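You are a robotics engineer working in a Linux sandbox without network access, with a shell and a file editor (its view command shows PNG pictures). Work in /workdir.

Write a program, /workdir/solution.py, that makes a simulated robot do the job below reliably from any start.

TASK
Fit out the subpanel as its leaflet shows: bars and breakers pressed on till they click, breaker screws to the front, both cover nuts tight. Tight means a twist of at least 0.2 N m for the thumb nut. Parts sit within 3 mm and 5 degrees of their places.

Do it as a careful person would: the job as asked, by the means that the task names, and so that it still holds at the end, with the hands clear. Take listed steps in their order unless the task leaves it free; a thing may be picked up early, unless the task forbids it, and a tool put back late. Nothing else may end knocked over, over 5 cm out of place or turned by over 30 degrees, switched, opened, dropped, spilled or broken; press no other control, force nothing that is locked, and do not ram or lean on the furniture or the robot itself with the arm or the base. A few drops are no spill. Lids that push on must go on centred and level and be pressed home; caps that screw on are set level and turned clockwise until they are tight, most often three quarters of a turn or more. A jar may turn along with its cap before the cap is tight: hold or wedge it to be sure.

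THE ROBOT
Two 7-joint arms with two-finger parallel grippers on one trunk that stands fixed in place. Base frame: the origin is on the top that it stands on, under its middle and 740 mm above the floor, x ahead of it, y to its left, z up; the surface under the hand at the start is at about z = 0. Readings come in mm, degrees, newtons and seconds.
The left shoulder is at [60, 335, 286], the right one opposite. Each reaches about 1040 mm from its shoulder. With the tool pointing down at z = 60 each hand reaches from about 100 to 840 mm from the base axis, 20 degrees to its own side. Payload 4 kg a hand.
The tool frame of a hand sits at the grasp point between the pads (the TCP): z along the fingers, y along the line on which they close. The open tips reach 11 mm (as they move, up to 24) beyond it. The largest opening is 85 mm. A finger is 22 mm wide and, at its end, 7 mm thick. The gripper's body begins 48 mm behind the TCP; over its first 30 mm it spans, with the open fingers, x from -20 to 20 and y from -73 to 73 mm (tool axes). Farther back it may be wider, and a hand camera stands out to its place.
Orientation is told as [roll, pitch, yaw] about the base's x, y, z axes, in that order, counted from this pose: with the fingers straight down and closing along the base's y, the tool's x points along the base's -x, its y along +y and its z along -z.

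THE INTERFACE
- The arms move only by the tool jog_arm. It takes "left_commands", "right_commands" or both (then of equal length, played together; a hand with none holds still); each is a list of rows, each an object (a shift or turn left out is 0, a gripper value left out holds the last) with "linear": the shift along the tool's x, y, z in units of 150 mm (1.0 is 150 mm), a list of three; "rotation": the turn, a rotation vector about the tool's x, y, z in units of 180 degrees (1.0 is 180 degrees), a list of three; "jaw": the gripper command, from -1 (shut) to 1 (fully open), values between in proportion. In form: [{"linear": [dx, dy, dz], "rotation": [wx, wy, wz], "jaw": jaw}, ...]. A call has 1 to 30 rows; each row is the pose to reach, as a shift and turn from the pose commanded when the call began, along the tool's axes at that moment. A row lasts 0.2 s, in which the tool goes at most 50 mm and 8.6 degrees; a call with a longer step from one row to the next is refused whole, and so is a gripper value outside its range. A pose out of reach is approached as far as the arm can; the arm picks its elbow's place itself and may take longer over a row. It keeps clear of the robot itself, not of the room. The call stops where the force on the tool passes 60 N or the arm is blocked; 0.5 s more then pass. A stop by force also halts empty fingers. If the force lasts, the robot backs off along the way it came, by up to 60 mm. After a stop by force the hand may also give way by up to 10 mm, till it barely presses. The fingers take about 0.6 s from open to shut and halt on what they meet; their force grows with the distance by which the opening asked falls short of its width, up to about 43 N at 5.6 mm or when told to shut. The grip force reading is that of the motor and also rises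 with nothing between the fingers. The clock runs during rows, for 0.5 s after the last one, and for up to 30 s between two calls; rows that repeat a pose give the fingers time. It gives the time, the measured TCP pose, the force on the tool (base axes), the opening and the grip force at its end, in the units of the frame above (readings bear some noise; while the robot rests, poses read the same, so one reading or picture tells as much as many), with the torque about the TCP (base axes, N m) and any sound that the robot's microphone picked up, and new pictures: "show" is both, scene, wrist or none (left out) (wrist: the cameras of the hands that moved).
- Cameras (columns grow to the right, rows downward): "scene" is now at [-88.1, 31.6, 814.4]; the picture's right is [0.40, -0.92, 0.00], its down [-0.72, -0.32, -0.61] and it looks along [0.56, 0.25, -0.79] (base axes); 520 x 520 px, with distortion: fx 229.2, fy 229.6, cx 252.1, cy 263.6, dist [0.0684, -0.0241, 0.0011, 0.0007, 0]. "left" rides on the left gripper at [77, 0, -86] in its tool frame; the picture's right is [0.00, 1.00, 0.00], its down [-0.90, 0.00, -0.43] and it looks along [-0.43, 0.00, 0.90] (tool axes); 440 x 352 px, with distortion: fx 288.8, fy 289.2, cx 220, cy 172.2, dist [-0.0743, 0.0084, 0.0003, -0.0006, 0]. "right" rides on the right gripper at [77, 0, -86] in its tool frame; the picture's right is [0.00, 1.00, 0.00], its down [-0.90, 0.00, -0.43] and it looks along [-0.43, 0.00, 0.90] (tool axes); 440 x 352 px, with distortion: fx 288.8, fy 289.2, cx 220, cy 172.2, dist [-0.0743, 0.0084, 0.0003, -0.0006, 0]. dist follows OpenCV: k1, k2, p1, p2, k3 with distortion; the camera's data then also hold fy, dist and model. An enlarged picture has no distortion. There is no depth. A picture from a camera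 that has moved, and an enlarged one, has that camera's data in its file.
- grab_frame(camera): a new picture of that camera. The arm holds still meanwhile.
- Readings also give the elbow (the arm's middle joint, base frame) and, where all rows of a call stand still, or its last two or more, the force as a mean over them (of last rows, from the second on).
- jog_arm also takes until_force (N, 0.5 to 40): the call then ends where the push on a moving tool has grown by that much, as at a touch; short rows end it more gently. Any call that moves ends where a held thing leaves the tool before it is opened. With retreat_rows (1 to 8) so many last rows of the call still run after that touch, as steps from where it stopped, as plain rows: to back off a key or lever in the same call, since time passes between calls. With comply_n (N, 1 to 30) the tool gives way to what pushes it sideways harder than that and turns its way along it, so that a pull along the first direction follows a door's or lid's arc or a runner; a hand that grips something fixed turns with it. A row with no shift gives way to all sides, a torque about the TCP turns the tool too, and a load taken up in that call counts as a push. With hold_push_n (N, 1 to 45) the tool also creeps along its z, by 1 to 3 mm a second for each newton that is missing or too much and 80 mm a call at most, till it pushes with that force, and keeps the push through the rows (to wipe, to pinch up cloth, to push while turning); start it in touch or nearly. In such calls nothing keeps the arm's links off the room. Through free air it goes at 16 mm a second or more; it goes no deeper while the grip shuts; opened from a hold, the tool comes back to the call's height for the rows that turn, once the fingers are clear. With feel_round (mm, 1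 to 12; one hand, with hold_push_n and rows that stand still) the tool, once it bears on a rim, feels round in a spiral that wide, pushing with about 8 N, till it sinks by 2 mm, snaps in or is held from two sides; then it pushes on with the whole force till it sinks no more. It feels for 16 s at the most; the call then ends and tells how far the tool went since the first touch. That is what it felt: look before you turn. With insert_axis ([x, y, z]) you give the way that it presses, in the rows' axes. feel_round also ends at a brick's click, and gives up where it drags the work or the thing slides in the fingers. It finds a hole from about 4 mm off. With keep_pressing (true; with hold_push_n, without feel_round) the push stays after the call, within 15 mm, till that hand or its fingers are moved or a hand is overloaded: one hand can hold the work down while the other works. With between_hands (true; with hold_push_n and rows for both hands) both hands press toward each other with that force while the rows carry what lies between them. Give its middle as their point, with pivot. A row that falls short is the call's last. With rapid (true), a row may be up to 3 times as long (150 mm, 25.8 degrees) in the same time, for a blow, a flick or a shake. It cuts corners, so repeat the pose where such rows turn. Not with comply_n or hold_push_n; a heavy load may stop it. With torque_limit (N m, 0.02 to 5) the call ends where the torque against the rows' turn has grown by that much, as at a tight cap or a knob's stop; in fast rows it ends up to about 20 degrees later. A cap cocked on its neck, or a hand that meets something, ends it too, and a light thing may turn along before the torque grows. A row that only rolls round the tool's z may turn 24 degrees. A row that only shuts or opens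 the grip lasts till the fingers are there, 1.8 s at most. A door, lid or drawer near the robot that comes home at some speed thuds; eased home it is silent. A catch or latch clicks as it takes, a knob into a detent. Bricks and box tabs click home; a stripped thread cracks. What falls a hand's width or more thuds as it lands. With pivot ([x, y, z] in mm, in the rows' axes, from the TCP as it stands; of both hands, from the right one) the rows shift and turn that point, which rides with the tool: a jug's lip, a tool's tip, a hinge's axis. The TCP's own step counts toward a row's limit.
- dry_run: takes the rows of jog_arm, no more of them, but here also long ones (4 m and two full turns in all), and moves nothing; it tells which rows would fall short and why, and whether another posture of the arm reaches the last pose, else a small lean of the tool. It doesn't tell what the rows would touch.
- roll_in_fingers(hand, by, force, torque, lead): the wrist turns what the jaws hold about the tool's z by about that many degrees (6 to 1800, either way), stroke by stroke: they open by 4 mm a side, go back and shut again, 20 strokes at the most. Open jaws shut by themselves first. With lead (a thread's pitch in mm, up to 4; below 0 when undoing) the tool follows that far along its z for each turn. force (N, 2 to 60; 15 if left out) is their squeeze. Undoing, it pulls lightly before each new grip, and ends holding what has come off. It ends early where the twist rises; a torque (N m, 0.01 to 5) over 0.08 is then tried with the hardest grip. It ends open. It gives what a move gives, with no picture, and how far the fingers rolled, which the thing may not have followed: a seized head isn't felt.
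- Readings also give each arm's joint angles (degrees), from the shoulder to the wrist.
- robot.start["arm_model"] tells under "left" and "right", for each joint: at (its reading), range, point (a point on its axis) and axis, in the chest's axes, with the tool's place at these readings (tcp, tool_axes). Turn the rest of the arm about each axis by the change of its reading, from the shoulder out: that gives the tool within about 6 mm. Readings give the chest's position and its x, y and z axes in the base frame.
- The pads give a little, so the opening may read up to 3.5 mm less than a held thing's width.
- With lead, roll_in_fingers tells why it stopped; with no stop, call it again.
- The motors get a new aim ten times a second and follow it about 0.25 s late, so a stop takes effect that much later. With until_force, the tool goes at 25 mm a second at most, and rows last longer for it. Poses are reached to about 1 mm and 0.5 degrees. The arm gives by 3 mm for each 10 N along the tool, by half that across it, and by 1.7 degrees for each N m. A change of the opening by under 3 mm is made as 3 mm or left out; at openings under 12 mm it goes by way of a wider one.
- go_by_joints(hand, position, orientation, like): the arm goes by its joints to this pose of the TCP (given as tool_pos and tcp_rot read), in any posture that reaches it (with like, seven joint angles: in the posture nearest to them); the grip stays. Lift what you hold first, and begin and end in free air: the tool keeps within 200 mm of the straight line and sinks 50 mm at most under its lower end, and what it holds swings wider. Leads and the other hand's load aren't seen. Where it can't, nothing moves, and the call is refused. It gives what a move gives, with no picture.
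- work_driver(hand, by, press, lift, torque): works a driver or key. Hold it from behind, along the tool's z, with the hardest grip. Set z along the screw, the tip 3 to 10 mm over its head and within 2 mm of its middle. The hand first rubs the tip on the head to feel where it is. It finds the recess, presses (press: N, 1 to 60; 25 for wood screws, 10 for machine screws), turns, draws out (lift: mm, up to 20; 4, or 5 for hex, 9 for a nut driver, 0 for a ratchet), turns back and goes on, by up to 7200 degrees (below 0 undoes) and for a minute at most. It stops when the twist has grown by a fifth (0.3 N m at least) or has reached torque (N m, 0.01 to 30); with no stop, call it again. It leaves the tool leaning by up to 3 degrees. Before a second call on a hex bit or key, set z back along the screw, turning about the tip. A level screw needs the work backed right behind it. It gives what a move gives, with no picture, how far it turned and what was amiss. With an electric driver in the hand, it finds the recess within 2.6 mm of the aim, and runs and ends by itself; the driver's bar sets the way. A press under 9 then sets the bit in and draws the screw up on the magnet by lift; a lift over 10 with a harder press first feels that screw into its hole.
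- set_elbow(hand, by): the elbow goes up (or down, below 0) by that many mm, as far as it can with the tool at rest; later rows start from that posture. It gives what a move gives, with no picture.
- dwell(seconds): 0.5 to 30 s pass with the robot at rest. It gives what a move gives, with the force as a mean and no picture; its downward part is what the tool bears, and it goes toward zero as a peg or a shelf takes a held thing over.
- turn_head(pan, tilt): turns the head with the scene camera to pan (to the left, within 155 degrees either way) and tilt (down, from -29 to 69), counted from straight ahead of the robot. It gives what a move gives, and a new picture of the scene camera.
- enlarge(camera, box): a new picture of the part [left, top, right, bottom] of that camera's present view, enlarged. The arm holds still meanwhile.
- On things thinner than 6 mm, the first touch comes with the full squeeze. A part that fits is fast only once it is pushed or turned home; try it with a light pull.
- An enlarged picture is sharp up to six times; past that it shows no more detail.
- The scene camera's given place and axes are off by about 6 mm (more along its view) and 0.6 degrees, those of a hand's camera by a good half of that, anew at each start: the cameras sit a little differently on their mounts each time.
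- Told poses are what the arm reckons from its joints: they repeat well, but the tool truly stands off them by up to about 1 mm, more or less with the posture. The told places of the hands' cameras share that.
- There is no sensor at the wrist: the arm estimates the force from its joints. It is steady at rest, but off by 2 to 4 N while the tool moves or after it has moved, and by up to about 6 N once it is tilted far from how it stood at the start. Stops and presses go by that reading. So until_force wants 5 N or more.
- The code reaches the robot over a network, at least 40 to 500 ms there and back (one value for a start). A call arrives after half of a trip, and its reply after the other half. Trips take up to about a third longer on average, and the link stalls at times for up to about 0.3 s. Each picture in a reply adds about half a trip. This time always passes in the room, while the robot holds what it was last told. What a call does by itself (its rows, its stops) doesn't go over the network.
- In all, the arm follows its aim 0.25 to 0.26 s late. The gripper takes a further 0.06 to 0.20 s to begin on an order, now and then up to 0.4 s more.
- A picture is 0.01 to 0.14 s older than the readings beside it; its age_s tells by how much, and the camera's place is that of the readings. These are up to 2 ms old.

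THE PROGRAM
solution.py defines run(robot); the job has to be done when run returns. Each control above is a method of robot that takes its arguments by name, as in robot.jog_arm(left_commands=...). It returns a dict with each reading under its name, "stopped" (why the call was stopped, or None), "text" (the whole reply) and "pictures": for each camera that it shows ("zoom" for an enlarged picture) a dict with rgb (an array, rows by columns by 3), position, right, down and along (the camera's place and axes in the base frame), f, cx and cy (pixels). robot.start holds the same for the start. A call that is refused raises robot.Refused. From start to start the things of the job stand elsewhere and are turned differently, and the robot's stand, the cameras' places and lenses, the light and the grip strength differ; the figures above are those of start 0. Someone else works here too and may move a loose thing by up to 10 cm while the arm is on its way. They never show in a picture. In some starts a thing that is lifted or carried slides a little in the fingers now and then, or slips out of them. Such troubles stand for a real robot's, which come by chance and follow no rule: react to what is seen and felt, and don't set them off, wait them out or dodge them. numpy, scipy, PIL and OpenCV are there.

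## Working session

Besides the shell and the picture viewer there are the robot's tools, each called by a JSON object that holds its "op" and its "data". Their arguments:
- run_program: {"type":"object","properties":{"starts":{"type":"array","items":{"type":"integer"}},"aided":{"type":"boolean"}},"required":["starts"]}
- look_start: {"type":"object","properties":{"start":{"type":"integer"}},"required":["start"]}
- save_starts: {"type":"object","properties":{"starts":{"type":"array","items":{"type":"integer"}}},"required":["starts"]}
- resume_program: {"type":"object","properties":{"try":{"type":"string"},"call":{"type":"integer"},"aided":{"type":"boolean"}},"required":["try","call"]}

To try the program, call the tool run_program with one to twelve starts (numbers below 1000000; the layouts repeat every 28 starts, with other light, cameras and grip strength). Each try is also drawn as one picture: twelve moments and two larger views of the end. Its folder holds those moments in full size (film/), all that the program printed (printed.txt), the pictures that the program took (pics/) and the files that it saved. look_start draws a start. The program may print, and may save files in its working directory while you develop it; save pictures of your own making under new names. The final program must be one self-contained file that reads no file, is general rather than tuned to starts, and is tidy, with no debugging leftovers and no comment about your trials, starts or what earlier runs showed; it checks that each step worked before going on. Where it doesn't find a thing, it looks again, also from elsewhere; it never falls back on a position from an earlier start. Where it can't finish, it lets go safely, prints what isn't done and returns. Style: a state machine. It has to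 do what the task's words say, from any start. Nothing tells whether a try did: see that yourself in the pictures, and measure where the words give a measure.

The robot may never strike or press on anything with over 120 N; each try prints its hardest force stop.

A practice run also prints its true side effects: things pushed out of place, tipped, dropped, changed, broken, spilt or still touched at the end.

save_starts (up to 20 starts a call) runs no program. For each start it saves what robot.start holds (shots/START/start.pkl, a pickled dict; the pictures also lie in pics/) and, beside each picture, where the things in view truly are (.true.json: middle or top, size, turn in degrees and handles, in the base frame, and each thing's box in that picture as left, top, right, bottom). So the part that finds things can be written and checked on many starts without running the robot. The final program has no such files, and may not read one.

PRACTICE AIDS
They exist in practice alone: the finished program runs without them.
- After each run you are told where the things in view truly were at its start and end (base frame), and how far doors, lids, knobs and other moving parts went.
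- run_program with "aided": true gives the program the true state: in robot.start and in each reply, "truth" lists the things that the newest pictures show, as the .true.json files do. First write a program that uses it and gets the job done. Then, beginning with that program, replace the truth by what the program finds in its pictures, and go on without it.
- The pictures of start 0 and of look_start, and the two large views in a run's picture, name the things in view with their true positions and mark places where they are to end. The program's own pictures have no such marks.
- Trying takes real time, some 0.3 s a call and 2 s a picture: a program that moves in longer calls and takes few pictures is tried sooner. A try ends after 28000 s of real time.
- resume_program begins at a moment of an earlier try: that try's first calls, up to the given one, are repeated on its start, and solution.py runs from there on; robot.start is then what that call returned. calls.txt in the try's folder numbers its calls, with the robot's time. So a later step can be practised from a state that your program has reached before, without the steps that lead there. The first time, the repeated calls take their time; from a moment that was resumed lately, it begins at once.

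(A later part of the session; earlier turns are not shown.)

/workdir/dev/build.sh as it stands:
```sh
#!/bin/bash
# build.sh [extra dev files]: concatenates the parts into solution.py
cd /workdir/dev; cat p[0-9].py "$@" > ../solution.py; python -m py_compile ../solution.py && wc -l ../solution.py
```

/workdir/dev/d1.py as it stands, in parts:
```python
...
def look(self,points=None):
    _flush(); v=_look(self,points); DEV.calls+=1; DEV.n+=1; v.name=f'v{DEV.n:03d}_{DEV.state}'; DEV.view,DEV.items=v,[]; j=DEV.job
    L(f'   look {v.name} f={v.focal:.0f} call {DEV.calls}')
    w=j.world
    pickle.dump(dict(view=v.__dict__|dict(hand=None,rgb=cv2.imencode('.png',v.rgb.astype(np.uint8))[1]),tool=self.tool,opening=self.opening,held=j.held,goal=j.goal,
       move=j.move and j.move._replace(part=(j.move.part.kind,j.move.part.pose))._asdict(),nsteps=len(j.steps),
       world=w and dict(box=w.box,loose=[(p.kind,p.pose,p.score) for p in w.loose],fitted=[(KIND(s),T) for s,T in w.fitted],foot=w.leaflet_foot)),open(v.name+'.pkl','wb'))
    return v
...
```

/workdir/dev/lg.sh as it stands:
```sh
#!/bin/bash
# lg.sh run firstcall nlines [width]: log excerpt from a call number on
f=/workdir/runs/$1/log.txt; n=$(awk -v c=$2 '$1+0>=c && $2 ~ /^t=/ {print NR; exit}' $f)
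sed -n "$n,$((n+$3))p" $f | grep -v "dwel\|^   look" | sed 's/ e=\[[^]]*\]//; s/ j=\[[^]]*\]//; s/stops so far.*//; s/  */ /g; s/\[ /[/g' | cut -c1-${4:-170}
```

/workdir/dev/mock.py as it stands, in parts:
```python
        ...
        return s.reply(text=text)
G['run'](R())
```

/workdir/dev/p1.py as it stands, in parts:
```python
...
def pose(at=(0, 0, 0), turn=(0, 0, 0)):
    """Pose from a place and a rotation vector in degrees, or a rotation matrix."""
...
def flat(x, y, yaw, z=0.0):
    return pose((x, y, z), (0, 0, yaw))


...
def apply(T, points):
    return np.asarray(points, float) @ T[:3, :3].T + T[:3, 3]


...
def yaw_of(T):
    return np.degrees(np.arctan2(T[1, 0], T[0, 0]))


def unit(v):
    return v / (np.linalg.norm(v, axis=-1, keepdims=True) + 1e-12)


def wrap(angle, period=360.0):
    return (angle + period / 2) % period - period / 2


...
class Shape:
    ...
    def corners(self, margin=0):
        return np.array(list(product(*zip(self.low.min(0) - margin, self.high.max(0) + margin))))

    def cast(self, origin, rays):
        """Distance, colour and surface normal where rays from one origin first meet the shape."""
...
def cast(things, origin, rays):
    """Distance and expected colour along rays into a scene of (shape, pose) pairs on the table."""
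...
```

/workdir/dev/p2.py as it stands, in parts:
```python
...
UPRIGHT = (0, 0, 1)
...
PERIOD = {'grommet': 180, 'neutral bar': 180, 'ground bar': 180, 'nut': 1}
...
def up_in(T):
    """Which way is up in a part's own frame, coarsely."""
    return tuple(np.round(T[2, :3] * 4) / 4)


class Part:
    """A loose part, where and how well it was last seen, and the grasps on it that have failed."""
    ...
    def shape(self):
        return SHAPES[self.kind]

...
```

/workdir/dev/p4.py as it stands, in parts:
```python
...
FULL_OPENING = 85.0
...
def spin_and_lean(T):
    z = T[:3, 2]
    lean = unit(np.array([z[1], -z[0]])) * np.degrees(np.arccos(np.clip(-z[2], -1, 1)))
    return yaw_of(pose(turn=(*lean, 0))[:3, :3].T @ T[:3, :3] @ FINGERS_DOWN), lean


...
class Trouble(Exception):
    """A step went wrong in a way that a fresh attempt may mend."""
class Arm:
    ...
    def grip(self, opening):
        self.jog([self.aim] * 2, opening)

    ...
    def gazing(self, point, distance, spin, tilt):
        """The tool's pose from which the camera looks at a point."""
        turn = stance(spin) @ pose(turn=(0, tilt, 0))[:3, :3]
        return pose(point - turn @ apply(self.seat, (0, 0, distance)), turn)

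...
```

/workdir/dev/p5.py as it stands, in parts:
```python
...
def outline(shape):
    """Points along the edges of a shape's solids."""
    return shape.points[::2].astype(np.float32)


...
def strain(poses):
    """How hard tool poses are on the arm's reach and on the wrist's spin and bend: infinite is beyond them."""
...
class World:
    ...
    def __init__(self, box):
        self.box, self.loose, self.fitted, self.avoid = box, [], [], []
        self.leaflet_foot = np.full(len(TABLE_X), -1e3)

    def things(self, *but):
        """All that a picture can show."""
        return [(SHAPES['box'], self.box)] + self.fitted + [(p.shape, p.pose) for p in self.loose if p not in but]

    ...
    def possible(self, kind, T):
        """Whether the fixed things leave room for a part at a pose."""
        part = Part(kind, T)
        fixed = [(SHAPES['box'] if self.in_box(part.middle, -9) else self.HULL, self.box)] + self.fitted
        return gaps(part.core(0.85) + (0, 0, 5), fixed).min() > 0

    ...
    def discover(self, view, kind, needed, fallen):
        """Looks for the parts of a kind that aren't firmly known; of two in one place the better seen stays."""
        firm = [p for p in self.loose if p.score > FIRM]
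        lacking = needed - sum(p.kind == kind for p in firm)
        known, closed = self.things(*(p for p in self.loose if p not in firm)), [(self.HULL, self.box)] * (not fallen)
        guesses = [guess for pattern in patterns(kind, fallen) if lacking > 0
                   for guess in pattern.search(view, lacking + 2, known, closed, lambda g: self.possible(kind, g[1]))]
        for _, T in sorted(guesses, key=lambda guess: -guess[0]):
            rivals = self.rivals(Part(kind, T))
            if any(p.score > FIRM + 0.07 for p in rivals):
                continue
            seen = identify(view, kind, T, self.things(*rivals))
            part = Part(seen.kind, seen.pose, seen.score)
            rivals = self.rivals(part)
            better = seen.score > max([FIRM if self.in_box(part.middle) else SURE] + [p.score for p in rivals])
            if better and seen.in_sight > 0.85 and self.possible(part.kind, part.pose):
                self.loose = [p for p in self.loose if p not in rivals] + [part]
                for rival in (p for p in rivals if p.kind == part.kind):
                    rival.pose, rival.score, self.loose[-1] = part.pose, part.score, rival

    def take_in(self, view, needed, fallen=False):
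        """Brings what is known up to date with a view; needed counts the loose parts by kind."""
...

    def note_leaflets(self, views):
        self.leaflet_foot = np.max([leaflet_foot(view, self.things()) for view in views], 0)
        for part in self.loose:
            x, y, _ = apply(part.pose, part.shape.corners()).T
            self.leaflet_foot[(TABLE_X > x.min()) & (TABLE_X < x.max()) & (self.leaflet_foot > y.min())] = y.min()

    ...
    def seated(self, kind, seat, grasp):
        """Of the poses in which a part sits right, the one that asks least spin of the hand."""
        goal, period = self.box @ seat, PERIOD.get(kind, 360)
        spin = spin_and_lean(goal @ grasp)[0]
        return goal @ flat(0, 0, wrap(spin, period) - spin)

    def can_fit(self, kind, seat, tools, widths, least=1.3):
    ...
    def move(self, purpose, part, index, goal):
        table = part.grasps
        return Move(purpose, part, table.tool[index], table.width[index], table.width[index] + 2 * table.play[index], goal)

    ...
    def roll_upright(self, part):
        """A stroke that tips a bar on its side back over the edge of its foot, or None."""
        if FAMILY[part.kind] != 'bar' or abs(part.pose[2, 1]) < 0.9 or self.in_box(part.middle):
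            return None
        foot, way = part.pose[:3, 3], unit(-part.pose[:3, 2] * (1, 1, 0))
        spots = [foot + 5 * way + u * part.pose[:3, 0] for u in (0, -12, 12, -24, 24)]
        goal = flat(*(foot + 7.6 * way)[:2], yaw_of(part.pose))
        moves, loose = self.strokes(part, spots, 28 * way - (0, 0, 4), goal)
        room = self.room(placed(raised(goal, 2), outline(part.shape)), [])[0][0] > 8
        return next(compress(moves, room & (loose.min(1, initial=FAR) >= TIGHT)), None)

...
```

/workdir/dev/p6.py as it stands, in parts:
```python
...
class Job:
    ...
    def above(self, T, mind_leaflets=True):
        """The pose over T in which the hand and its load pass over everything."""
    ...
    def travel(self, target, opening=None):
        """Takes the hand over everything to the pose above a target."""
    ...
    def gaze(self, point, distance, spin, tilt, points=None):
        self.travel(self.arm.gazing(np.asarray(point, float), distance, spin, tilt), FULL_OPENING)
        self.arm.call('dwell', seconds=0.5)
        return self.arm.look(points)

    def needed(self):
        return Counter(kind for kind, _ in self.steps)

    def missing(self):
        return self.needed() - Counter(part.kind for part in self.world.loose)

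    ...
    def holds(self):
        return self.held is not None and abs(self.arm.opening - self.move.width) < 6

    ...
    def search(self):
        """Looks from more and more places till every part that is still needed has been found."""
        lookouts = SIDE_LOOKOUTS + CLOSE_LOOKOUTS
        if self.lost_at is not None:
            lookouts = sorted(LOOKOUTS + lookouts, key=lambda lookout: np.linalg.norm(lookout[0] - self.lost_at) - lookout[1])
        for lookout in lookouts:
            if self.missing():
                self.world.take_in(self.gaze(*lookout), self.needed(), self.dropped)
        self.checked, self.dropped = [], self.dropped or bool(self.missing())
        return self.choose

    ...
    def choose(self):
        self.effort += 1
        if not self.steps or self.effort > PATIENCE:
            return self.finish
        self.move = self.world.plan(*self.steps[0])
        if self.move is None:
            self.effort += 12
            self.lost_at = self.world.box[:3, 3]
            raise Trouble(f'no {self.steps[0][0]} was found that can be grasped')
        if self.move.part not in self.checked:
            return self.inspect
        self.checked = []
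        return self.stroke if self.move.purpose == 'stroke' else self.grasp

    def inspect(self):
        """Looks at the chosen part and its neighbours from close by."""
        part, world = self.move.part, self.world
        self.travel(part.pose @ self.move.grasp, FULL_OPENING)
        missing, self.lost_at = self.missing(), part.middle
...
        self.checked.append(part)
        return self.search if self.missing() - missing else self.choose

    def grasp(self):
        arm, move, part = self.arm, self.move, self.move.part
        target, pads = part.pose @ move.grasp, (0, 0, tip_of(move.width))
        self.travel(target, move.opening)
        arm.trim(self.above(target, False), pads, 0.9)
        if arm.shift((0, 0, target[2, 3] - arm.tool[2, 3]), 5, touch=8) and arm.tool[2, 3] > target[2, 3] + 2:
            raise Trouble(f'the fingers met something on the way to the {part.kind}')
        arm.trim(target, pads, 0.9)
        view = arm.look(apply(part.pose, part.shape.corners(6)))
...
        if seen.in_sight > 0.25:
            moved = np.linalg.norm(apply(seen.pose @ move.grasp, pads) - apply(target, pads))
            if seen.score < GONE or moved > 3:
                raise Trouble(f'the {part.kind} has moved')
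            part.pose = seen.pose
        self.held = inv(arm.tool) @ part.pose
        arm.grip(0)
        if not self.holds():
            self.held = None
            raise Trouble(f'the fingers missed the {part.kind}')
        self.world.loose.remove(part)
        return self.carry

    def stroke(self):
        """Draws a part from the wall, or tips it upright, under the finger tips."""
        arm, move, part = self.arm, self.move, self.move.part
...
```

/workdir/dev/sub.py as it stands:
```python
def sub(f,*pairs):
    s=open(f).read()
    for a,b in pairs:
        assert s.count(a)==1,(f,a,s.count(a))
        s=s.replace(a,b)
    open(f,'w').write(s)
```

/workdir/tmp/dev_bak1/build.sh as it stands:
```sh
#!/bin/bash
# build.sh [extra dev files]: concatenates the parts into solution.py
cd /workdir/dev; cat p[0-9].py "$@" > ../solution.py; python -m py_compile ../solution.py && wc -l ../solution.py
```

View /tmp/m.png

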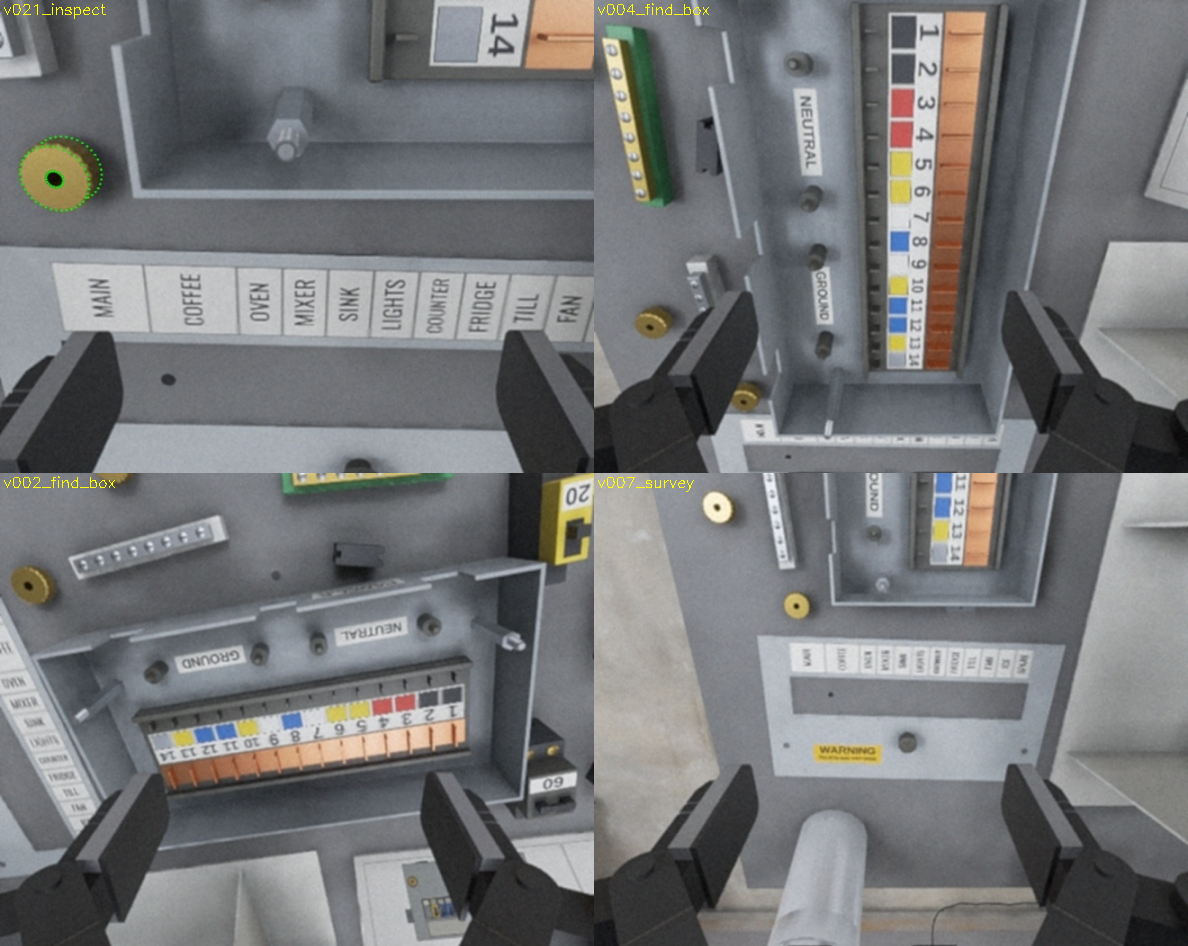

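```bash
cd /workdir/dev; python - <<'E'
from sub import sub
sub('p5.py',
("self.box, self.loose, self.fitted, self.avoid = box, [], [], []\n","self.box, self.loose, self.fitted = box, [], []\n        self.avoid, self.mistaken = [], []  # places that were no good to put things; parts that weren't there\n"),
("""        \"\"\"Whether the fixed things leave room for a part at a pose.\"\"\"
        part = Part(kind, T)
""","""        \"\"\"Whether the fixed things leave room for a part at a pose, and no close look has ruled it out.\"\"\"
        if any(p.kind == kind and np.linalg.norm((p.pose - T)[:3, 3]) < 8 for p in self.mistaken):
            return False
        part = Part(kind, T)
"""),
("""            part = Part(seen.kind, seen.pose, seen.score)
""","""            backward = PERIOD.get(kind) == 180 and up_in(seen.pose) == UPRIGHT and seen.pose[0, 0] < 0
            part = Part(seen.kind, seen.pose @ flat(0, 0, 180 * backward), seen.score)
"""),
("""        \"\"\"Of the poses in which a part sits right, the one that asks least spin of the hand.\"\"\"
        goal, period = self.box @ seat, PERIOD.get(kind, 360)
        spin = spin_and_lean(goal @ grasp)[0]
        return goal @ flat(0, 0, wrap(spin, period) - spin)
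""","""        \"\"\"The pose in which a part sits right; a nut is turned so as to ask no spin of the hand.\"\"\"
        goal = self.box @ seat
        return goal @ flat(0, 0, -spin_and_lean(goal @ grasp)[0]) if kind == 'nut' else goal
"""),
("goal = flat(*(foot + 7.6 * way)[:2], yaw_of(part.pose))","goal = flat(*(foot + 7.6 * way)[:2], wrap(yaw_of(part.pose), 180))"),
("""    def note_leaflets(""","""    def rule_out(self, part):
        self.loose = [p for p in self.loose if p is not part]
        self.mistaken.append(part)

    def note_leaflets("""))
sub('p6.py',
("""        self.travel(part.pose @ self.move.grasp, FULL_OPENING)
        missing, self.lost_at = self.missing(), part.middle
        world.take_in(self.arm.look(apply(part.pose, part.shape.corners(50))), self.needed(), self.dropped)
        self.checked.append(part)
""","""        missing, believed, around = self.missing(), part.pose, apply(part.pose, part.shape.corners(50))
        self.lost_at = part.middle
        self.travel(part.pose @ self.move.grasp, FULL_OPENING)
        world.take_in(self.arm.look(around), self.needed(), self.dropped)
        if part.pose is believed and part in world.loose:
            world.take_in(self.gaze(*self.clearest_lookout(part), around), self.needed(), self.dropped)
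        if part.pose is believed:
            world.rule_out(part)
        self.checked.append(part)
"""),
("""    def needed(self):""","""    def clearest_lookout(self, part):
        \"\"\"Of the lookouts on a part that the arm can take up, the one from which least of it is hidden.\"\"\"
        def drawback(lookout):
            tool = self.above(self.arm.gazing(*lookout))
            eye = (tool @ self.arm.seat)[:3, 3]
            rays = apply(part.pose, outline(part.shape)) - eye
            hidden = cast(self.world.things(part), eye, unit(rays))[0] < np.linalg.norm(rays, axis=1) - 1
            return 8 * hidden.mean() + strain(tool) + lookout[1] / 100

        return min(product([part.middle], (190, 260), (0, -60, 60, -110, 110), (-10, 10, 25, 40, 55)), key=drawback)

    def needed(self):"""),
("""        self.checked, self.dropped = [], self.dropped or bool(self.missing())
""","""        self.checked = []
        if self.missing():
            self.dropped, self.world.mistaken = True, []
"""),
("""        if not self.holds():
            self.held = None
            raise Trouble(f'the fingers missed the {part.kind}')
        self.world.loose.remove(part)
""","""        self.world.loose.remove(part)
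        if not self.holds():
            arm.grip(move.opening)
            raise Trouble(f'the fingers missed the {part.kind}')
"""),
("""            self.lost_at = self.world.box[:3, 3]
            raise""","""            self.lost_at = self.world.box[:3, 3]
            self.world.loose = [p for p in self.world.loose if p.kind != self.steps[0][0]]
            raise"""))
E
sed -n '/def grasp(self/,/def stroke/p;/def recover/,/def give_up/p' p6.py
```

```text
    def grasp(self):
        arm, move, part = self.arm, self.move, self.move.part
        target, pads = part.pose @ move.grasp, (0, 0, tip_of(move.width))
        self.travel(target, move.opening)
        arm.trim(self.above(target, False), pads, 0.9)
        if arm.shift((0, 0, target[2, 3] - arm.tool[2, 3]), 5, touch=8) and arm.tool[2, 3] > target[2, 3] + 2:
            raise Trouble(f'the fingers met something on the way to the {part.kind}')
        arm.trim(target, pads, 0.9)
        view = arm.look(apply(part.pose, part.shape.corners(6)))
        seen = measure(view, part.kind, part.pose, self.world.things(part))
        if seen.in_sight > 0.25:
            moved = np.linalg.norm(apply(seen.pose @ move.grasp, pads) - apply(target, pads))
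            if seen.score < GONE or moved > 3:
                raise Trouble(f'the {part.kind} has moved')
            part.pose = seen.pose
        self.held = inv(arm.tool) @ part.pose
        arm.grip(0)
        self.world.loose.remove(part)
        if not self.holds():
            arm.grip(move.opening)
            raise Trouble(f'the fingers missed the {part.kind}')
        return self.carry

    def stroke(self):
    def recover(self):
        """Gets clear, puts down what is held, and looks afresh."""
        arm = self.arm
        arm.aim = arm.tool
        if self.move:
            self.move.part.failed.append(self.move.grasp)
        if self.held is not None and not self.holds():
            self.lost_at, self.held, self.dropped = (arm.tool @ self.held)[:3, 3] * (1, 1, 0), None, True
        self.rise()
        self.checked = []
        if self.held is not None:
            return self.set_down
        return self.search if self.world else self.find_box

    def give_up(self):
```

```bash
cd /workdir/dev; ./build.sh d1.py d2.py; cat >> /tmp/x.py <<'E'
E
sed -i "s#^G\['run'\](R())#if os.environ.get('PHANTOM'):\n    _s=G['Job'].search\n    def search(self):\n        if not hasattr(self,'ph'): self.ph=self.world.loose.append(Part('grommet',flat(367,255,90),.9)); self.world.loose.remove(next(p for p in self.world.loose if p.kind=='grommet'))\n        return _s(self)\n    G['Job'].search=search\nG['run'](R())#" mock.py; (PHANTOM=1 timeout 200 python mock.py 0 1 0 0.1 > /tmp/a.txt 2>&1; tail /tmp/a.txt); grep -n "plan\|confirm\|take_in\|^search" /tmp/mock1/log.txt | sed -n 7,24p | cut -c1-160
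```

```text
1790 ../solution.py
53:     plan fit grommet [608.7 438.5   0. ] yaw 12 w 13/27 spin 12 lean [0. 0.] to [658.8 302.8]
57:     confirm grommet [608.7 438.5] -> grommet score 0.96 sight 1.00 moved [ 0.8 -0.6 -0. ][-0.   0.   0.3] True 
58:     take_in v011_inspect 0.5s fallen=False new [] gone [] missing {}
60:     plan fit grommet [609.6 438.   -0. ] yaw 12 w 13/27 spin 12 lean [-0.   0.1] to [658.8 302.8]
96:     plan set down grommet [367. 255.   0.] yaw 90 w 32/46 spin -0 lean [ 0. -0.] to [384.7 402.7]
100:     confirm grommet [367. 255.] -> grommet score 0.00 sight 0.55 moved [0. 0. 0.][0. 0. 0.] False 
101:     take_in v016_inspect 0.5s fallen=False new [] gone [] missing {}
105:     confirm grommet [367. 255.] -> grommet score 0.00 sight 1.00 moved [0. 0. 0.][0. 0. 0.] False REMOVED
106:     take_in v017_inspect 1.2s fallen=False new [] gone ['grommet [367. 255.   0.] 90 up1.0 s0.00'] missing {'grommet': 1}
107:search [grommet #2] t=130 effort=1
111:     take_in v018_search 1.1s fallen=False new [] gone [] missing {'grommet': 1}
115:     take_in v019_search 1.4s fallen=False new [] gone [] missing {'grommet': 1}
119:     take_in v020_search 1.3s fallen=False new [] gone [] missing {'grommet': 1}
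123:     take_in v021_search 1.1s fallen=False new [] gone [] missing {'grommet': 1}
127:     take_in v022_search 0.9s fallen=False new [] gone [] missing {'grommet': 1}
131:     take_in v023_search 1.1s fallen=False new [] gone [] missing {'grommet': 1}
135:     take_in v024_search 1.4s fallen=False new ['grommet [664. 412.   0.] -1 up1.0 s0.87'] gone [] missing {}
137:     plan fit grommet [663.5 411.8   0. ] yaw -1 w 13/27 spin -1 lean [ 0.1 -0. ] to [548.8 302.7]
```

{"op": "run_program", "data": {"starts": [0,2,6,7]}}

```text
start 0: the program ran to its end; ended at 974 s after 384 calls; force stops 0; side effects: none; picture: runs/026_start0/film.png
truly, at the start (base frame, mm): cable grommet middle [610.0, 326.0, 14.0], turned 166.0 degrees; cable grommet middle [665.0, 412.0, 14.0], turned 178.0 degrees; cable grommet middle [610.0, 439.0, 14.0], turned -169.0 degrees; subpanel cover middle [249.0, 231.0, 12.0], turned -92.0 degrees; neutral bar middle [467.0, 355.0, 12.0], turned -176.0 degrees; ground bar middle [622.0, 373.0, 12.0], turned 175.0 degrees; main breaker middle [736.0, 127.0, 34.0], turned -177.0 degrees; red double breaker middle [835.0, 385.0, 34.0], turned -166.0 degrees; yellow breaker middle [912.0, 273.0, 34.0], turned 155.0 degrees; yellow breaker middle [727.0, 325.0, 34.0], turned -178.0 degrees; white breaker middle [978.0, 160.0, 34.0], turned 176.0 degrees; blue breaker middle [799.0, 250.0, 34.0], turned -174.0 degrees; white breaker middle [907.0, 392.0, 34.0], turned -171.0 degrees; yellow breaker middle [824.0, 123.0, 34.0], turned 163.0 degrees; blue breaker middle [979.0, 265.0, 34.0], turned 152.0 degrees; blue breaker middle [923.0, 104.0, 34.0], turned 149.0 degrees
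truly, at the end (base frame, mm): cable grommet middle [440.0, 303.0, 42.0], turned -180.0 degrees; cable grommet middle [660.0, 304.0, 42.0], turned -180.0 degrees; cable grommet middle [550.0, 303.0, 42.0], turned 180.0 degrees; subpanel cover middle [249.0, 231.0, 12.0], turned -92.0 degrees; neutral bar middle [388.0, 451.0, 8.0], turned 179.0 degrees; ground bar middle [622.0, 373.0, 12.0], turned 175.0 degrees; main breaker middle [736.0, 127.0, 34.0], turned -177.0 degrees; red double breaker middle [835.0, 385.0, 34.0], turned -166.0 degrees; yellow breaker middle [912.0, 273.0, 34.0], turned 155.0 degrees; yellow breaker middle [727.0, 325.0, 34.0], turned -178.0 degrees; white breaker middle [978.0, 160.0, 34.0], turned 176.0 degrees; blue breaker middle [799.0, 250.0, 34.0], turned -174.0 degrees; white breaker middle [907.0, 392.0, 34.0], turned -171.0 degrees; yellow breaker middle [824.0, 123.0, 34.0], turned 163.0 degrees; blue breaker middle [979.0, 265.0, 34.0], turned 152.0 degrees; blue breaker middle [923.0, 104.0, 34.0], turned 149.0 degrees
[step 1 call 17 view 3] Trouble in find_box: go_by_joints was refused: it found no way there; nothing moved
[drop grommet tilt -26 call 63 view 15] Trouble in carry: forced
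[drop grommet tilt 18 call 147 view 33] Trouble in carry: forced
[drop neutral bar tilt -29 call 259 view 60] Trouble in carry: forced
[step 4 call 289 view 66] Trouble in stroke: the finger tips missed the neutral bar
[step 4 call 298 view 67] Trouble in stroke: the finger tips missed the neutral bar
[step 4 call 350 view 77] Trouble in stroke: the finger tips missed the neutral bar
[step 4 call 383 view 83] Trouble in choose: no neutral bar was found that can be grasped
Not done: neutral bar, ground bar, main, red, yellow, yellow, white, blue, white, yellow, blue, blue, yellow, blank, cover, nut, nut
robot time 974 real 891 cpu 274 views 83 calls 383

start 2: the program crashed; ended at 2990 s after 956 calls; force stops 0; side effects: none; picture: runs/026_start2/film.png
truly, at the start (base frame, mm): cable grommet middle [774.0, 348.0, 14.0], turned -150.0 degrees; cable grommet middle [621.0, 425.0, 14.0], turned -175.0 degrees; cable grommet middle [551.0, 409.0, 14.0], turned -153.0 degrees; subpanel cover middle [251.0, 256.0, 12.0], turned -84.0 degrees; neutral bar middle [488.0, 328.0, 12.0], turned 164.0 degrees; ground bar middle [616.0, 351.0, 12.0], turned 173.0 degrees; main breaker middle [737.0, 108.0, 34.0], turned -178.0 degrees; red double breaker middle [837.0, 378.0, 34.0], turned -166.0 degrees; yellow breaker middle [920.0, 250.0, 34.0], turned 175.0 degrees; yellow breaker middle [729.0, 379.0, 34.0], turned -178.0 degrees; white breaker middle [1021.0, 228.0, 34.0], turned -165.0 degrees; blue breaker middle [764.0, 266.0, 34.0], turned -170.0 degrees; white breaker middle [918.0, 353.0, 34.0], turned 171.0 degrees; yellow breaker middle [822.0, 163.0, 34.0], turned 172.0 degrees; blue breaker middle [1011.0, 135.0, 34.0], turned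 -150.0 degrees; blue breaker middle [953.0, 125.0, 34.0], turned -179.0 degrees
truly, at the end (base frame, mm): cable grommet middle [551.0, 303.0, 42.0], turned 180.0 degrees; cable grommet middle [440.0, 303.0, 42.0], turned 180.0 degrees; cable grommet middle [660.0, 304.0, 42.0], turned -180.0 degrees; subpanel cover middle [251.0, 256.0, 12.0], turned -84.0 degrees; neutral bar middle [615.0, 268.0, 34.0], turned 0.0 degrees; ground bar middle [485.0, 268.0, 34.0], turned 180.0 degrees; main breaker middle [664.0, 193.0, 48.0], turned 180.0 degrees; red double breaker middle [626.0, 193.0, 48.0], turned 180.0 degrees; yellow breaker middle [579.0, 193.0, 48.0], turned 180.0 degrees; yellow breaker middle [598.0, 193.0, 48.0], turned 180.0 degrees; white breaker middle [522.0, 193.0, 48.0], turned 180.0 degrees; blue breaker middle [541.0, 193.0, 48.0], turned 180.0 degrees; white breaker middle [560.0, 193.0, 48.0], turned 180.0 degrees; yellow breaker middle [515.0, 446.0, 19.0], turned -169.0 degrees; blue breaker middle [1049.0, 156.0, 9.0], turned -157.0 degrees; blue breaker middle [980.0, 117.0, 9.0], turned -172.0 degrees
[drop grommet tilt -21 call 81 view 20] Trouble in carry: forced
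[drop neutral bar tilt 3 call 178 view 41] Trouble in carry: forced
[step 4 call 207 view 47] Trouble in stroke: the finger tips missed the neutral bar
[drop ground bar tilt 20 call 269 view 57] Trouble in carry: forced
[drop red tilt -12 call 363 view 74] Trouble in carry: forced
[drop yellow tilt 0 call 433 view 87] Trouble in carry: forced
[drop yellow tilt -8 call 471 view 94] Trouble in carry: forced
[drop blue tilt -17 call 565 view 111] Trouble in carry: forced
[drop yellow tilt 6 call 675 view 131] Trouble in carry: forced
[step 14 call 790 view 161] Trouble in carry: stopped in row 4 (left hand): the held thing left the tool; the commanded pose is now the measured one
[step 14 call 855 view 182] Trouble in choose: no blue was found that can be grasped
[step 14 call 918 view 203] Trouble in choose: no blue was found that can be grasped
robot time 2990 real 3309 cpu 1530 views 215 calls 956
watchdog

start 6: the program crashed; ended at 2625 s after 681 calls; force stops 0; side effects: none; picture: runs/026_start6/film.png
truly, at the start (base frame, mm): cable grommet middle [686.0, 392.0, 14.0], turned 174.0 degrees; cable grommet middle [612.0, 408.0, 14.0], turned -166.0 degrees; cable grommet middle [482.0, 421.0, 14.0], turned -158.0 degrees; subpanel cover middle [244.0, 269.0, 12.0], turned -92.0 degrees; neutral bar middle [428.0, 364.0, 12.0], turned 179.0 degrees; ground bar middle [594.0, 355.0, 12.0], turned -177.0 degrees; main breaker middle [735.0, 255.0, 34.0], turned 179.0 degrees; red double breaker middle [845.0, 362.0, 34.0], turned -168.0 degrees; yellow breaker middle [892.0, 252.0, 34.0], turned -169.0 degrees; yellow breaker middle [760.0, 371.0, 34.0], turned 177.0 degrees; white breaker middle [1004.0, 167.0, 34.0], turned -161.0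 degrees; blue breaker middle [802.0, 215.0, 34.0], turned -178.0 degrees; white breaker middle [903.0, 373.0, 34.0], turned 174.0 degrees; yellow breaker middle [870.0, 148.0, 34.0], turned -176.0 degrees; blue breaker middle [1006.0, 268.0, 34.0], turned -162.0 degrees; blue breaker middle [951.0, 182.0, 34.0], turned 179.0 degrees
truly, at the end (base frame, mm): cable grommet middle [550.0, 304.0, 42.0], turned 180.0 degrees; cable grommet middle [440.0, 303.0, 42.0], turned 0.0 degrees; cable grommet middle [660.0, 304.0, 42.0], turned 180.0 degrees; subpanel cover middle [244.0, 269.0, 12.0], turned -92.0 degrees; neutral bar middle [615.0, 268.0, 34.0], turned 180.0 degrees; ground bar middle [485.0, 268.0, 34.0], turned 180.0 degrees; main breaker middle [664.0, 193.0, 48.0], turned 180.0 degrees; red double breaker middle [626.0, 193.0, 48.0], turned 180.0 degrees; yellow breaker middle [579.0, 193.0, 48.0], turned 180.0 degrees; yellow breaker middle [812.0, 388.0, 9.0], turned 155.0 degrees; white breaker middle [1047.0, 197.0, 9.0], turned -165.0 degrees; blue breaker middle [541.0, 193.0, 48.0], turned 180.0 degrees; white breaker middle [560.0, 193.0, 48.0], turned 180.0 degrees; yellow breaker middle [598.0, 193.0, 48.0], turned 180.0 degrees; blue breaker middle [1006.0, 268.0, 34.0], turned -162.0 degrees; blue breaker middle [951.0, 182.0, 34.0], turned 179.0 degrees
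[drop grommet tilt -28 call 75 view 17] Trouble in carry: forced
[drop neutral bar tilt 18 call 166 view 36] Trouble in carry: forced
[drop red tilt -5 call 250 view 51] Trouble in carry: forced
[drop yellow tilt -3 call 387 view 84] Trouble in carry: forced
[drop yellow tilt 0 call 436 view 96] Trouble in carry: forced
[drop white tilt -20 call 507 view 109] Trouble in carry: forced
[drop blue tilt -15 call 567 view 120] Trouble in carry: forced
[drop white tilt -18 call 605 view 127] Trouble in carry: forced
[step 12 call 611 view 128] Trouble in choose: no white was found that can be grasped
[step 12 call 662 view 145] Trouble in choose: no white was found that can be grasped
robot time 2625 real 3302 cpu 1818 views 151 calls 681
watchdog

start 7: the program ran to its end; ended at 825 s after 334 calls; force stops 0; side effects: none; picture: runs/026_start7/film.png
truly, at the start (base frame, mm): cable grommet middle [690.0, 419.0, 14.0], turned -175.0 degrees; cable grommet middle [525.0, 440.0, 14.0], turned 177.0 degrees; cable grommet middle [621.0, 432.0, 14.0], turned -147.0 degrees; subpanel cover middle [226.0, 261.0, 12.0], turned -87.0 degrees; neutral bar middle [484.0, 358.0, 12.0], turned -173.0 degrees; ground bar middle [638.0, 349.0, 12.0], turned -160.0 degrees; main breaker middle [798.0, 152.0, 34.0], turned -174.0 degrees; red double breaker middle [854.0, 379.0, 34.0], turned 170.0 degrees; yellow breaker middle [901.0, 274.0, 34.0], turned -174.0 degrees; yellow breaker middle [762.0, 400.0, 34.0], turned -160.0 degrees; white breaker middle [964.0, 142.0, 34.0], turned -176.0 degrees; blue breaker middle [772.0, 249.0, 34.0], turned -164.0 degrees; white breaker middle [912.0, 379.0, 34.0], turned 176.0 degrees; yellow breaker middle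 [860.0, 163.0, 34.0], turned 178.0 degrees; blue breaker middle [1000.0, 245.0, 34.0], turned 165.0 degrees; blue breaker middle [909.0, 174.0, 34.0], turned -180.0 degrees
truly, at the end (base frame, mm): cable grommet middle [440.0, 304.0, 42.0], turned -180.0 degrees; cable grommet middle [660.0, 303.0, 42.0], turned 180.0 degrees; cable grommet middle [550.0, 303.0, 42.0], turned 180.0 degrees; subpanel cover middle [226.0, 261.0, 12.0], turned -87.0 degrees; neutral bar middle [658.0, 422.0, 8.0], turned 180.0 degrees; ground bar middle [638.0, 349.0, 12.0], turned -160.0 degrees; main breaker middle [798.0, 152.0, 34.0], turned -174.0 degrees; red double breaker middle [854.0, 379.0, 34.0], turned 170.0 degrees; yellow breaker middle [901.0, 274.0, 34.0], turned -174.0 degrees; yellow breaker middle [762.0, 400.0, 34.0], turned -160.0 degrees; white breaker middle [964.0, 142.0, 34.0], turned -176.0 degrees; blue breaker middle [772.0, 249.0, 34.0], turned -164.0 degrees; white breaker middle [912.0, 379.0, 34.0], turned 176.0 degrees; yellow breaker middle [860.0, 163.0, 34.0], turned 178.0 degrees; blue breaker middle [1000.0, 245.0, 34.0], turned 165.0 degrees; blue breaker middle [909.0, 174.0, 34.0], turned -180.0 degrees
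[drop grommet tilt -21 call 75 view 17] Trouble in carry: forced
[drop neutral bar tilt 3 call 137 view 31] Trouble in carry: forced
[step 4 call 186 view 40] Trouble in stroke: the finger tips missed the neutral bar
Not done: neutral bar, ground bar, main, red, yellow, yellow, white, blue, white, yellow, blue, blue, yellow, blank, cover, nut, nut
robot time 824 real 719 cpu 182 views 68 calls 334
```

```bash
cd /workdir; sed -n '/^   1[1-8] t=/p' runs/026_start0/log.txt | cut -c1-200; echo; dev/lg.sh 026_start0 262 75 150 | grep -v "take_in\|confirm\|^choose\|^inspect"
```

```text
   11 t=29 jog_15 p=[557.  269.6 203.6] s=80 l=[-0. -0.] e=[ 1.1 -0.2 -1.1] F=[ 1.2 -1.7 -0.4] w=85.1 g=0.2 j=[16, 31, 15, 85, -9, 65, -79]  
   12 t=30 dwel p=[556.9 269.8 203.8] s=80 l=[-0. -0.] e=[ 1.   0.  -0.9] F=[ 1.2 -1.7 -0.4] w=85.1 g=0.1 j=[16, 31, 15, 85, -9, 65, -79]  
   14 t=37 jog_17 p=[457.  218.4 177. ] s=0 l=[  0. -45.] e=[ 1.6  0.2 -0.7] F=[ 1.8 -0.3  1.1] w=85.1 g=0.0 j=[-13, 26, -58, 145, 114, 51, -140]  
   15 t=39 dwel p=[456.9 218.5 176.9] s=0 l=[  0. -45.] e=[ 1.5  0.3 -0.8] F=[ 1.9 -0.4  1.1] w=85.1 g=0.1 j=[-13, 26, -58, 145, 114, 51, -140]  
   17 t=43 jog_12 p=[780.3 334.4 369.4] s=0 l=[  0. -45.] e=[ 0.3 -0.6 -0.6] F=[-1.2 -0.1 -0.8] w=85.1 g=0.2 j=[-32, 40, -62, 74, 61, 47, -38]  
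   18 t=44 jog_3 p=[779.6 336.1 369.6] s=-0 l=[ -0. -45.] e=[-0.4  1.1 -0.4] F=[ 0.9 -0.2  0.8] w=85.1 g=0.0 j=[-32, 41, -63, 74, 61, 46, -37]  

 plan stroke neutral bar [458.3 338.1 7.6] yaw 2 w 0/0 spin 92 lean [-0. -0.] to [458. 345.7]
 264 t=641 jog_16 p=[458. 342. 117.1] s=92 l=[0. 0.] F=[1.9 -0.3 0.4] w=84.8 g=0.0 
 plan stroke neutral bar [462.2 345.7 7.5] yaw 3 w 0/0 spin 93 lean [-0. 0.] to [461.9 353.2]
stroke [neutral bar #4] t=641 effort=7
 266 t=648 jog_2 p=[461.7 350.6 117.1] s=93 l=[0. 0.] F=[2.3 0.3 -1.1] w=0.0 g=35.1 
 267 t=652 jog_15T p=[461.5 350.5 46.9] s=93 l=[0. 0.] F=[2.1 -0.7 0.3] w=0.0 g=34.4 
 268 t=653 jog_6T p=[462.3 350.7 38.7] s=93 l=[0. 0.] F=[2.4 0.4 2.5] w=0.0 g=34.7 TOUCH 
 269 t=654 jog_2 p=[462.2 350.6 38.7] s=93 l=[0. -0.] F=[1.2 0.3 6.7] w=0.0 g=33.0 
 270 t=658 jog_16 p=[460.8 377.9 32.3] s=93 l=[0. 0.] F=[-0.3 -0.1 0.4] w=0.0 g=34.7 
 plan fit neutral bar [461.9 353.2 0. ] yaw 3 w 15/23 spin 3 lean [-0.7 15. ] to [614. 266.6]
 271 t=660 jog_6 p=[460.8 378.2 117.1] s=93 l=[0. 0.] F=[-0.9 -0.5 -0.9] w=0.0 g=34.9 
 272 t=664 jog_15 p=[465.6 353.3 119.3] s=2 l=[-1. 15.] F=[3.7 -0.8 1.1] w=85.1 g=0.1 
 plan stroke neutral bar [462.1 315.1 7.7] yaw -178 w 0/0 spin 90 lean [0. -0.] to [462.2 347. ]
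 274 t=673 jog_14 p=[461.2 326. 116.5] s=89 l=[-0. 0.] F=[0.9 -1.2 1.3] w=85.1 g=0.2 
 plan stroke neutral bar [458.2 344.7 7.6] yaw 2 w 0/0 spin 92 lean [-0. -0.] to [458. 352.3]
stroke [neutral bar #4] t=673 effort=10
 276 t=680 jog_2 p=[457.8 348.9 117.6] s=91 l=[-0. 0.] F=[0.1 -1. -0.6] w=0.0 g=35.0 
 277 t=684 jog_16T p=[457.9 349.3 46.6] s=92 l=[-0. 0.] F=[2.7 1.1 0.8] w=0.0 g=34.9 
 278 t=686 jog_6T p=[458. 348.4 38.5] s=91 l=[-0. 0.] F=[1.5 1.5 1.3] w=0.0 g=32.9 TOUCH 
 279 t=687 jog_2 p=[458. 348.5 38.4] s=92 l=[-0. -0.] F=[0.3 2. 6.6] w=0.0 g=32.8 
 280 t=691 jog_16 p=[456.9 377. 32. ] s=91 l=[-0. 0.] F=[1.6 0.1 0.6] w=0.0 g=34.4 
 plan fit neutral bar [458. 352.3 0. ] yaw 2 w 15/23 spin 2 lean [-0.3 10. ] to [614. 266.6]
 281 t=693 jog_6 p=[456.5 376.7 117.8] s=92 l=[-0. 0.] F=[3.6 0.2 -0.6] w=0.0 g=34.3 
 282 t=697 jog_14 p=[469.6 352.7 118.4] s=2 l=[-0. 10.] F=[1.6 -0.1 1.3] w=84.8 g=0.1 
 plan stroke neutral bar [459.8 314.3 7.7] yaw -176 w 0/0 spin 90 lean [-0. 0.] to [460. 347.]
 284 t=706 jog_14 p=[459.1 325.8 117.6] s=90 l=[0. -0.] F=[1.9 1.2 0.3] w=84.8 g=0.0 
 plan stroke neutral bar [458.9 328.9 0. ] yaw 4 w 0/0 spin 90 lean [0. -0.] to [459.1 358.3]
stroke [neutral bar #4] t=706 effort=13
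 286 t=712 jog_2 p=[458.5 328.8 117. ] s=90 l=[0. -0.] F=[1. -2.3 0.1] w=0.0 g=34.4 
 287 t=716 jog_14T p=[458.2 329.6 54.3] s=90 l=[0. -0.] F=[0.1 -0.7 -0.7] w=0.0 g=34.4 
 288 t=717 jog_2T p=[458.6 328.4 54.7] s=90 l=[0. -0.] F=[1. -1.6 2.9] w=0.0 g=34.1 
 289 t=719 jog_6T p=[459.6 329. 41.1] s=90 l=[0. -0.] F=[1. -1.4 1.6] w=0.0 g=34.5 
 TROUBLE the finger tips missed the neutral bar
recover [neutral bar #4] t=719 effort=16
 290 t=721 jog_5 p=[459.8 329. 117.6] s=90 l=[0. -0.] F=[0.7 -0.2 0.5] w=0.0 g=34.0 
search [neutral bar #4] t=721 effort=16
 plan stroke neutral bar [458.9 328.9 0. ] yaw 4 w 0/0 spin 90 lean [0. -0.] to [459.1 358.3]
 291 t=722 jog_2 p=[459.1 328.8 116.9] s=90 l=[0. 0.] F=[2.9 0.6 0.6] w=84.8 g=0.0 
 plan stroke neutral bar [458.3 343.7 7.5] yaw 4 w 0/0 spin 94 lean [0. 0.] to [457.7 351.3]
```

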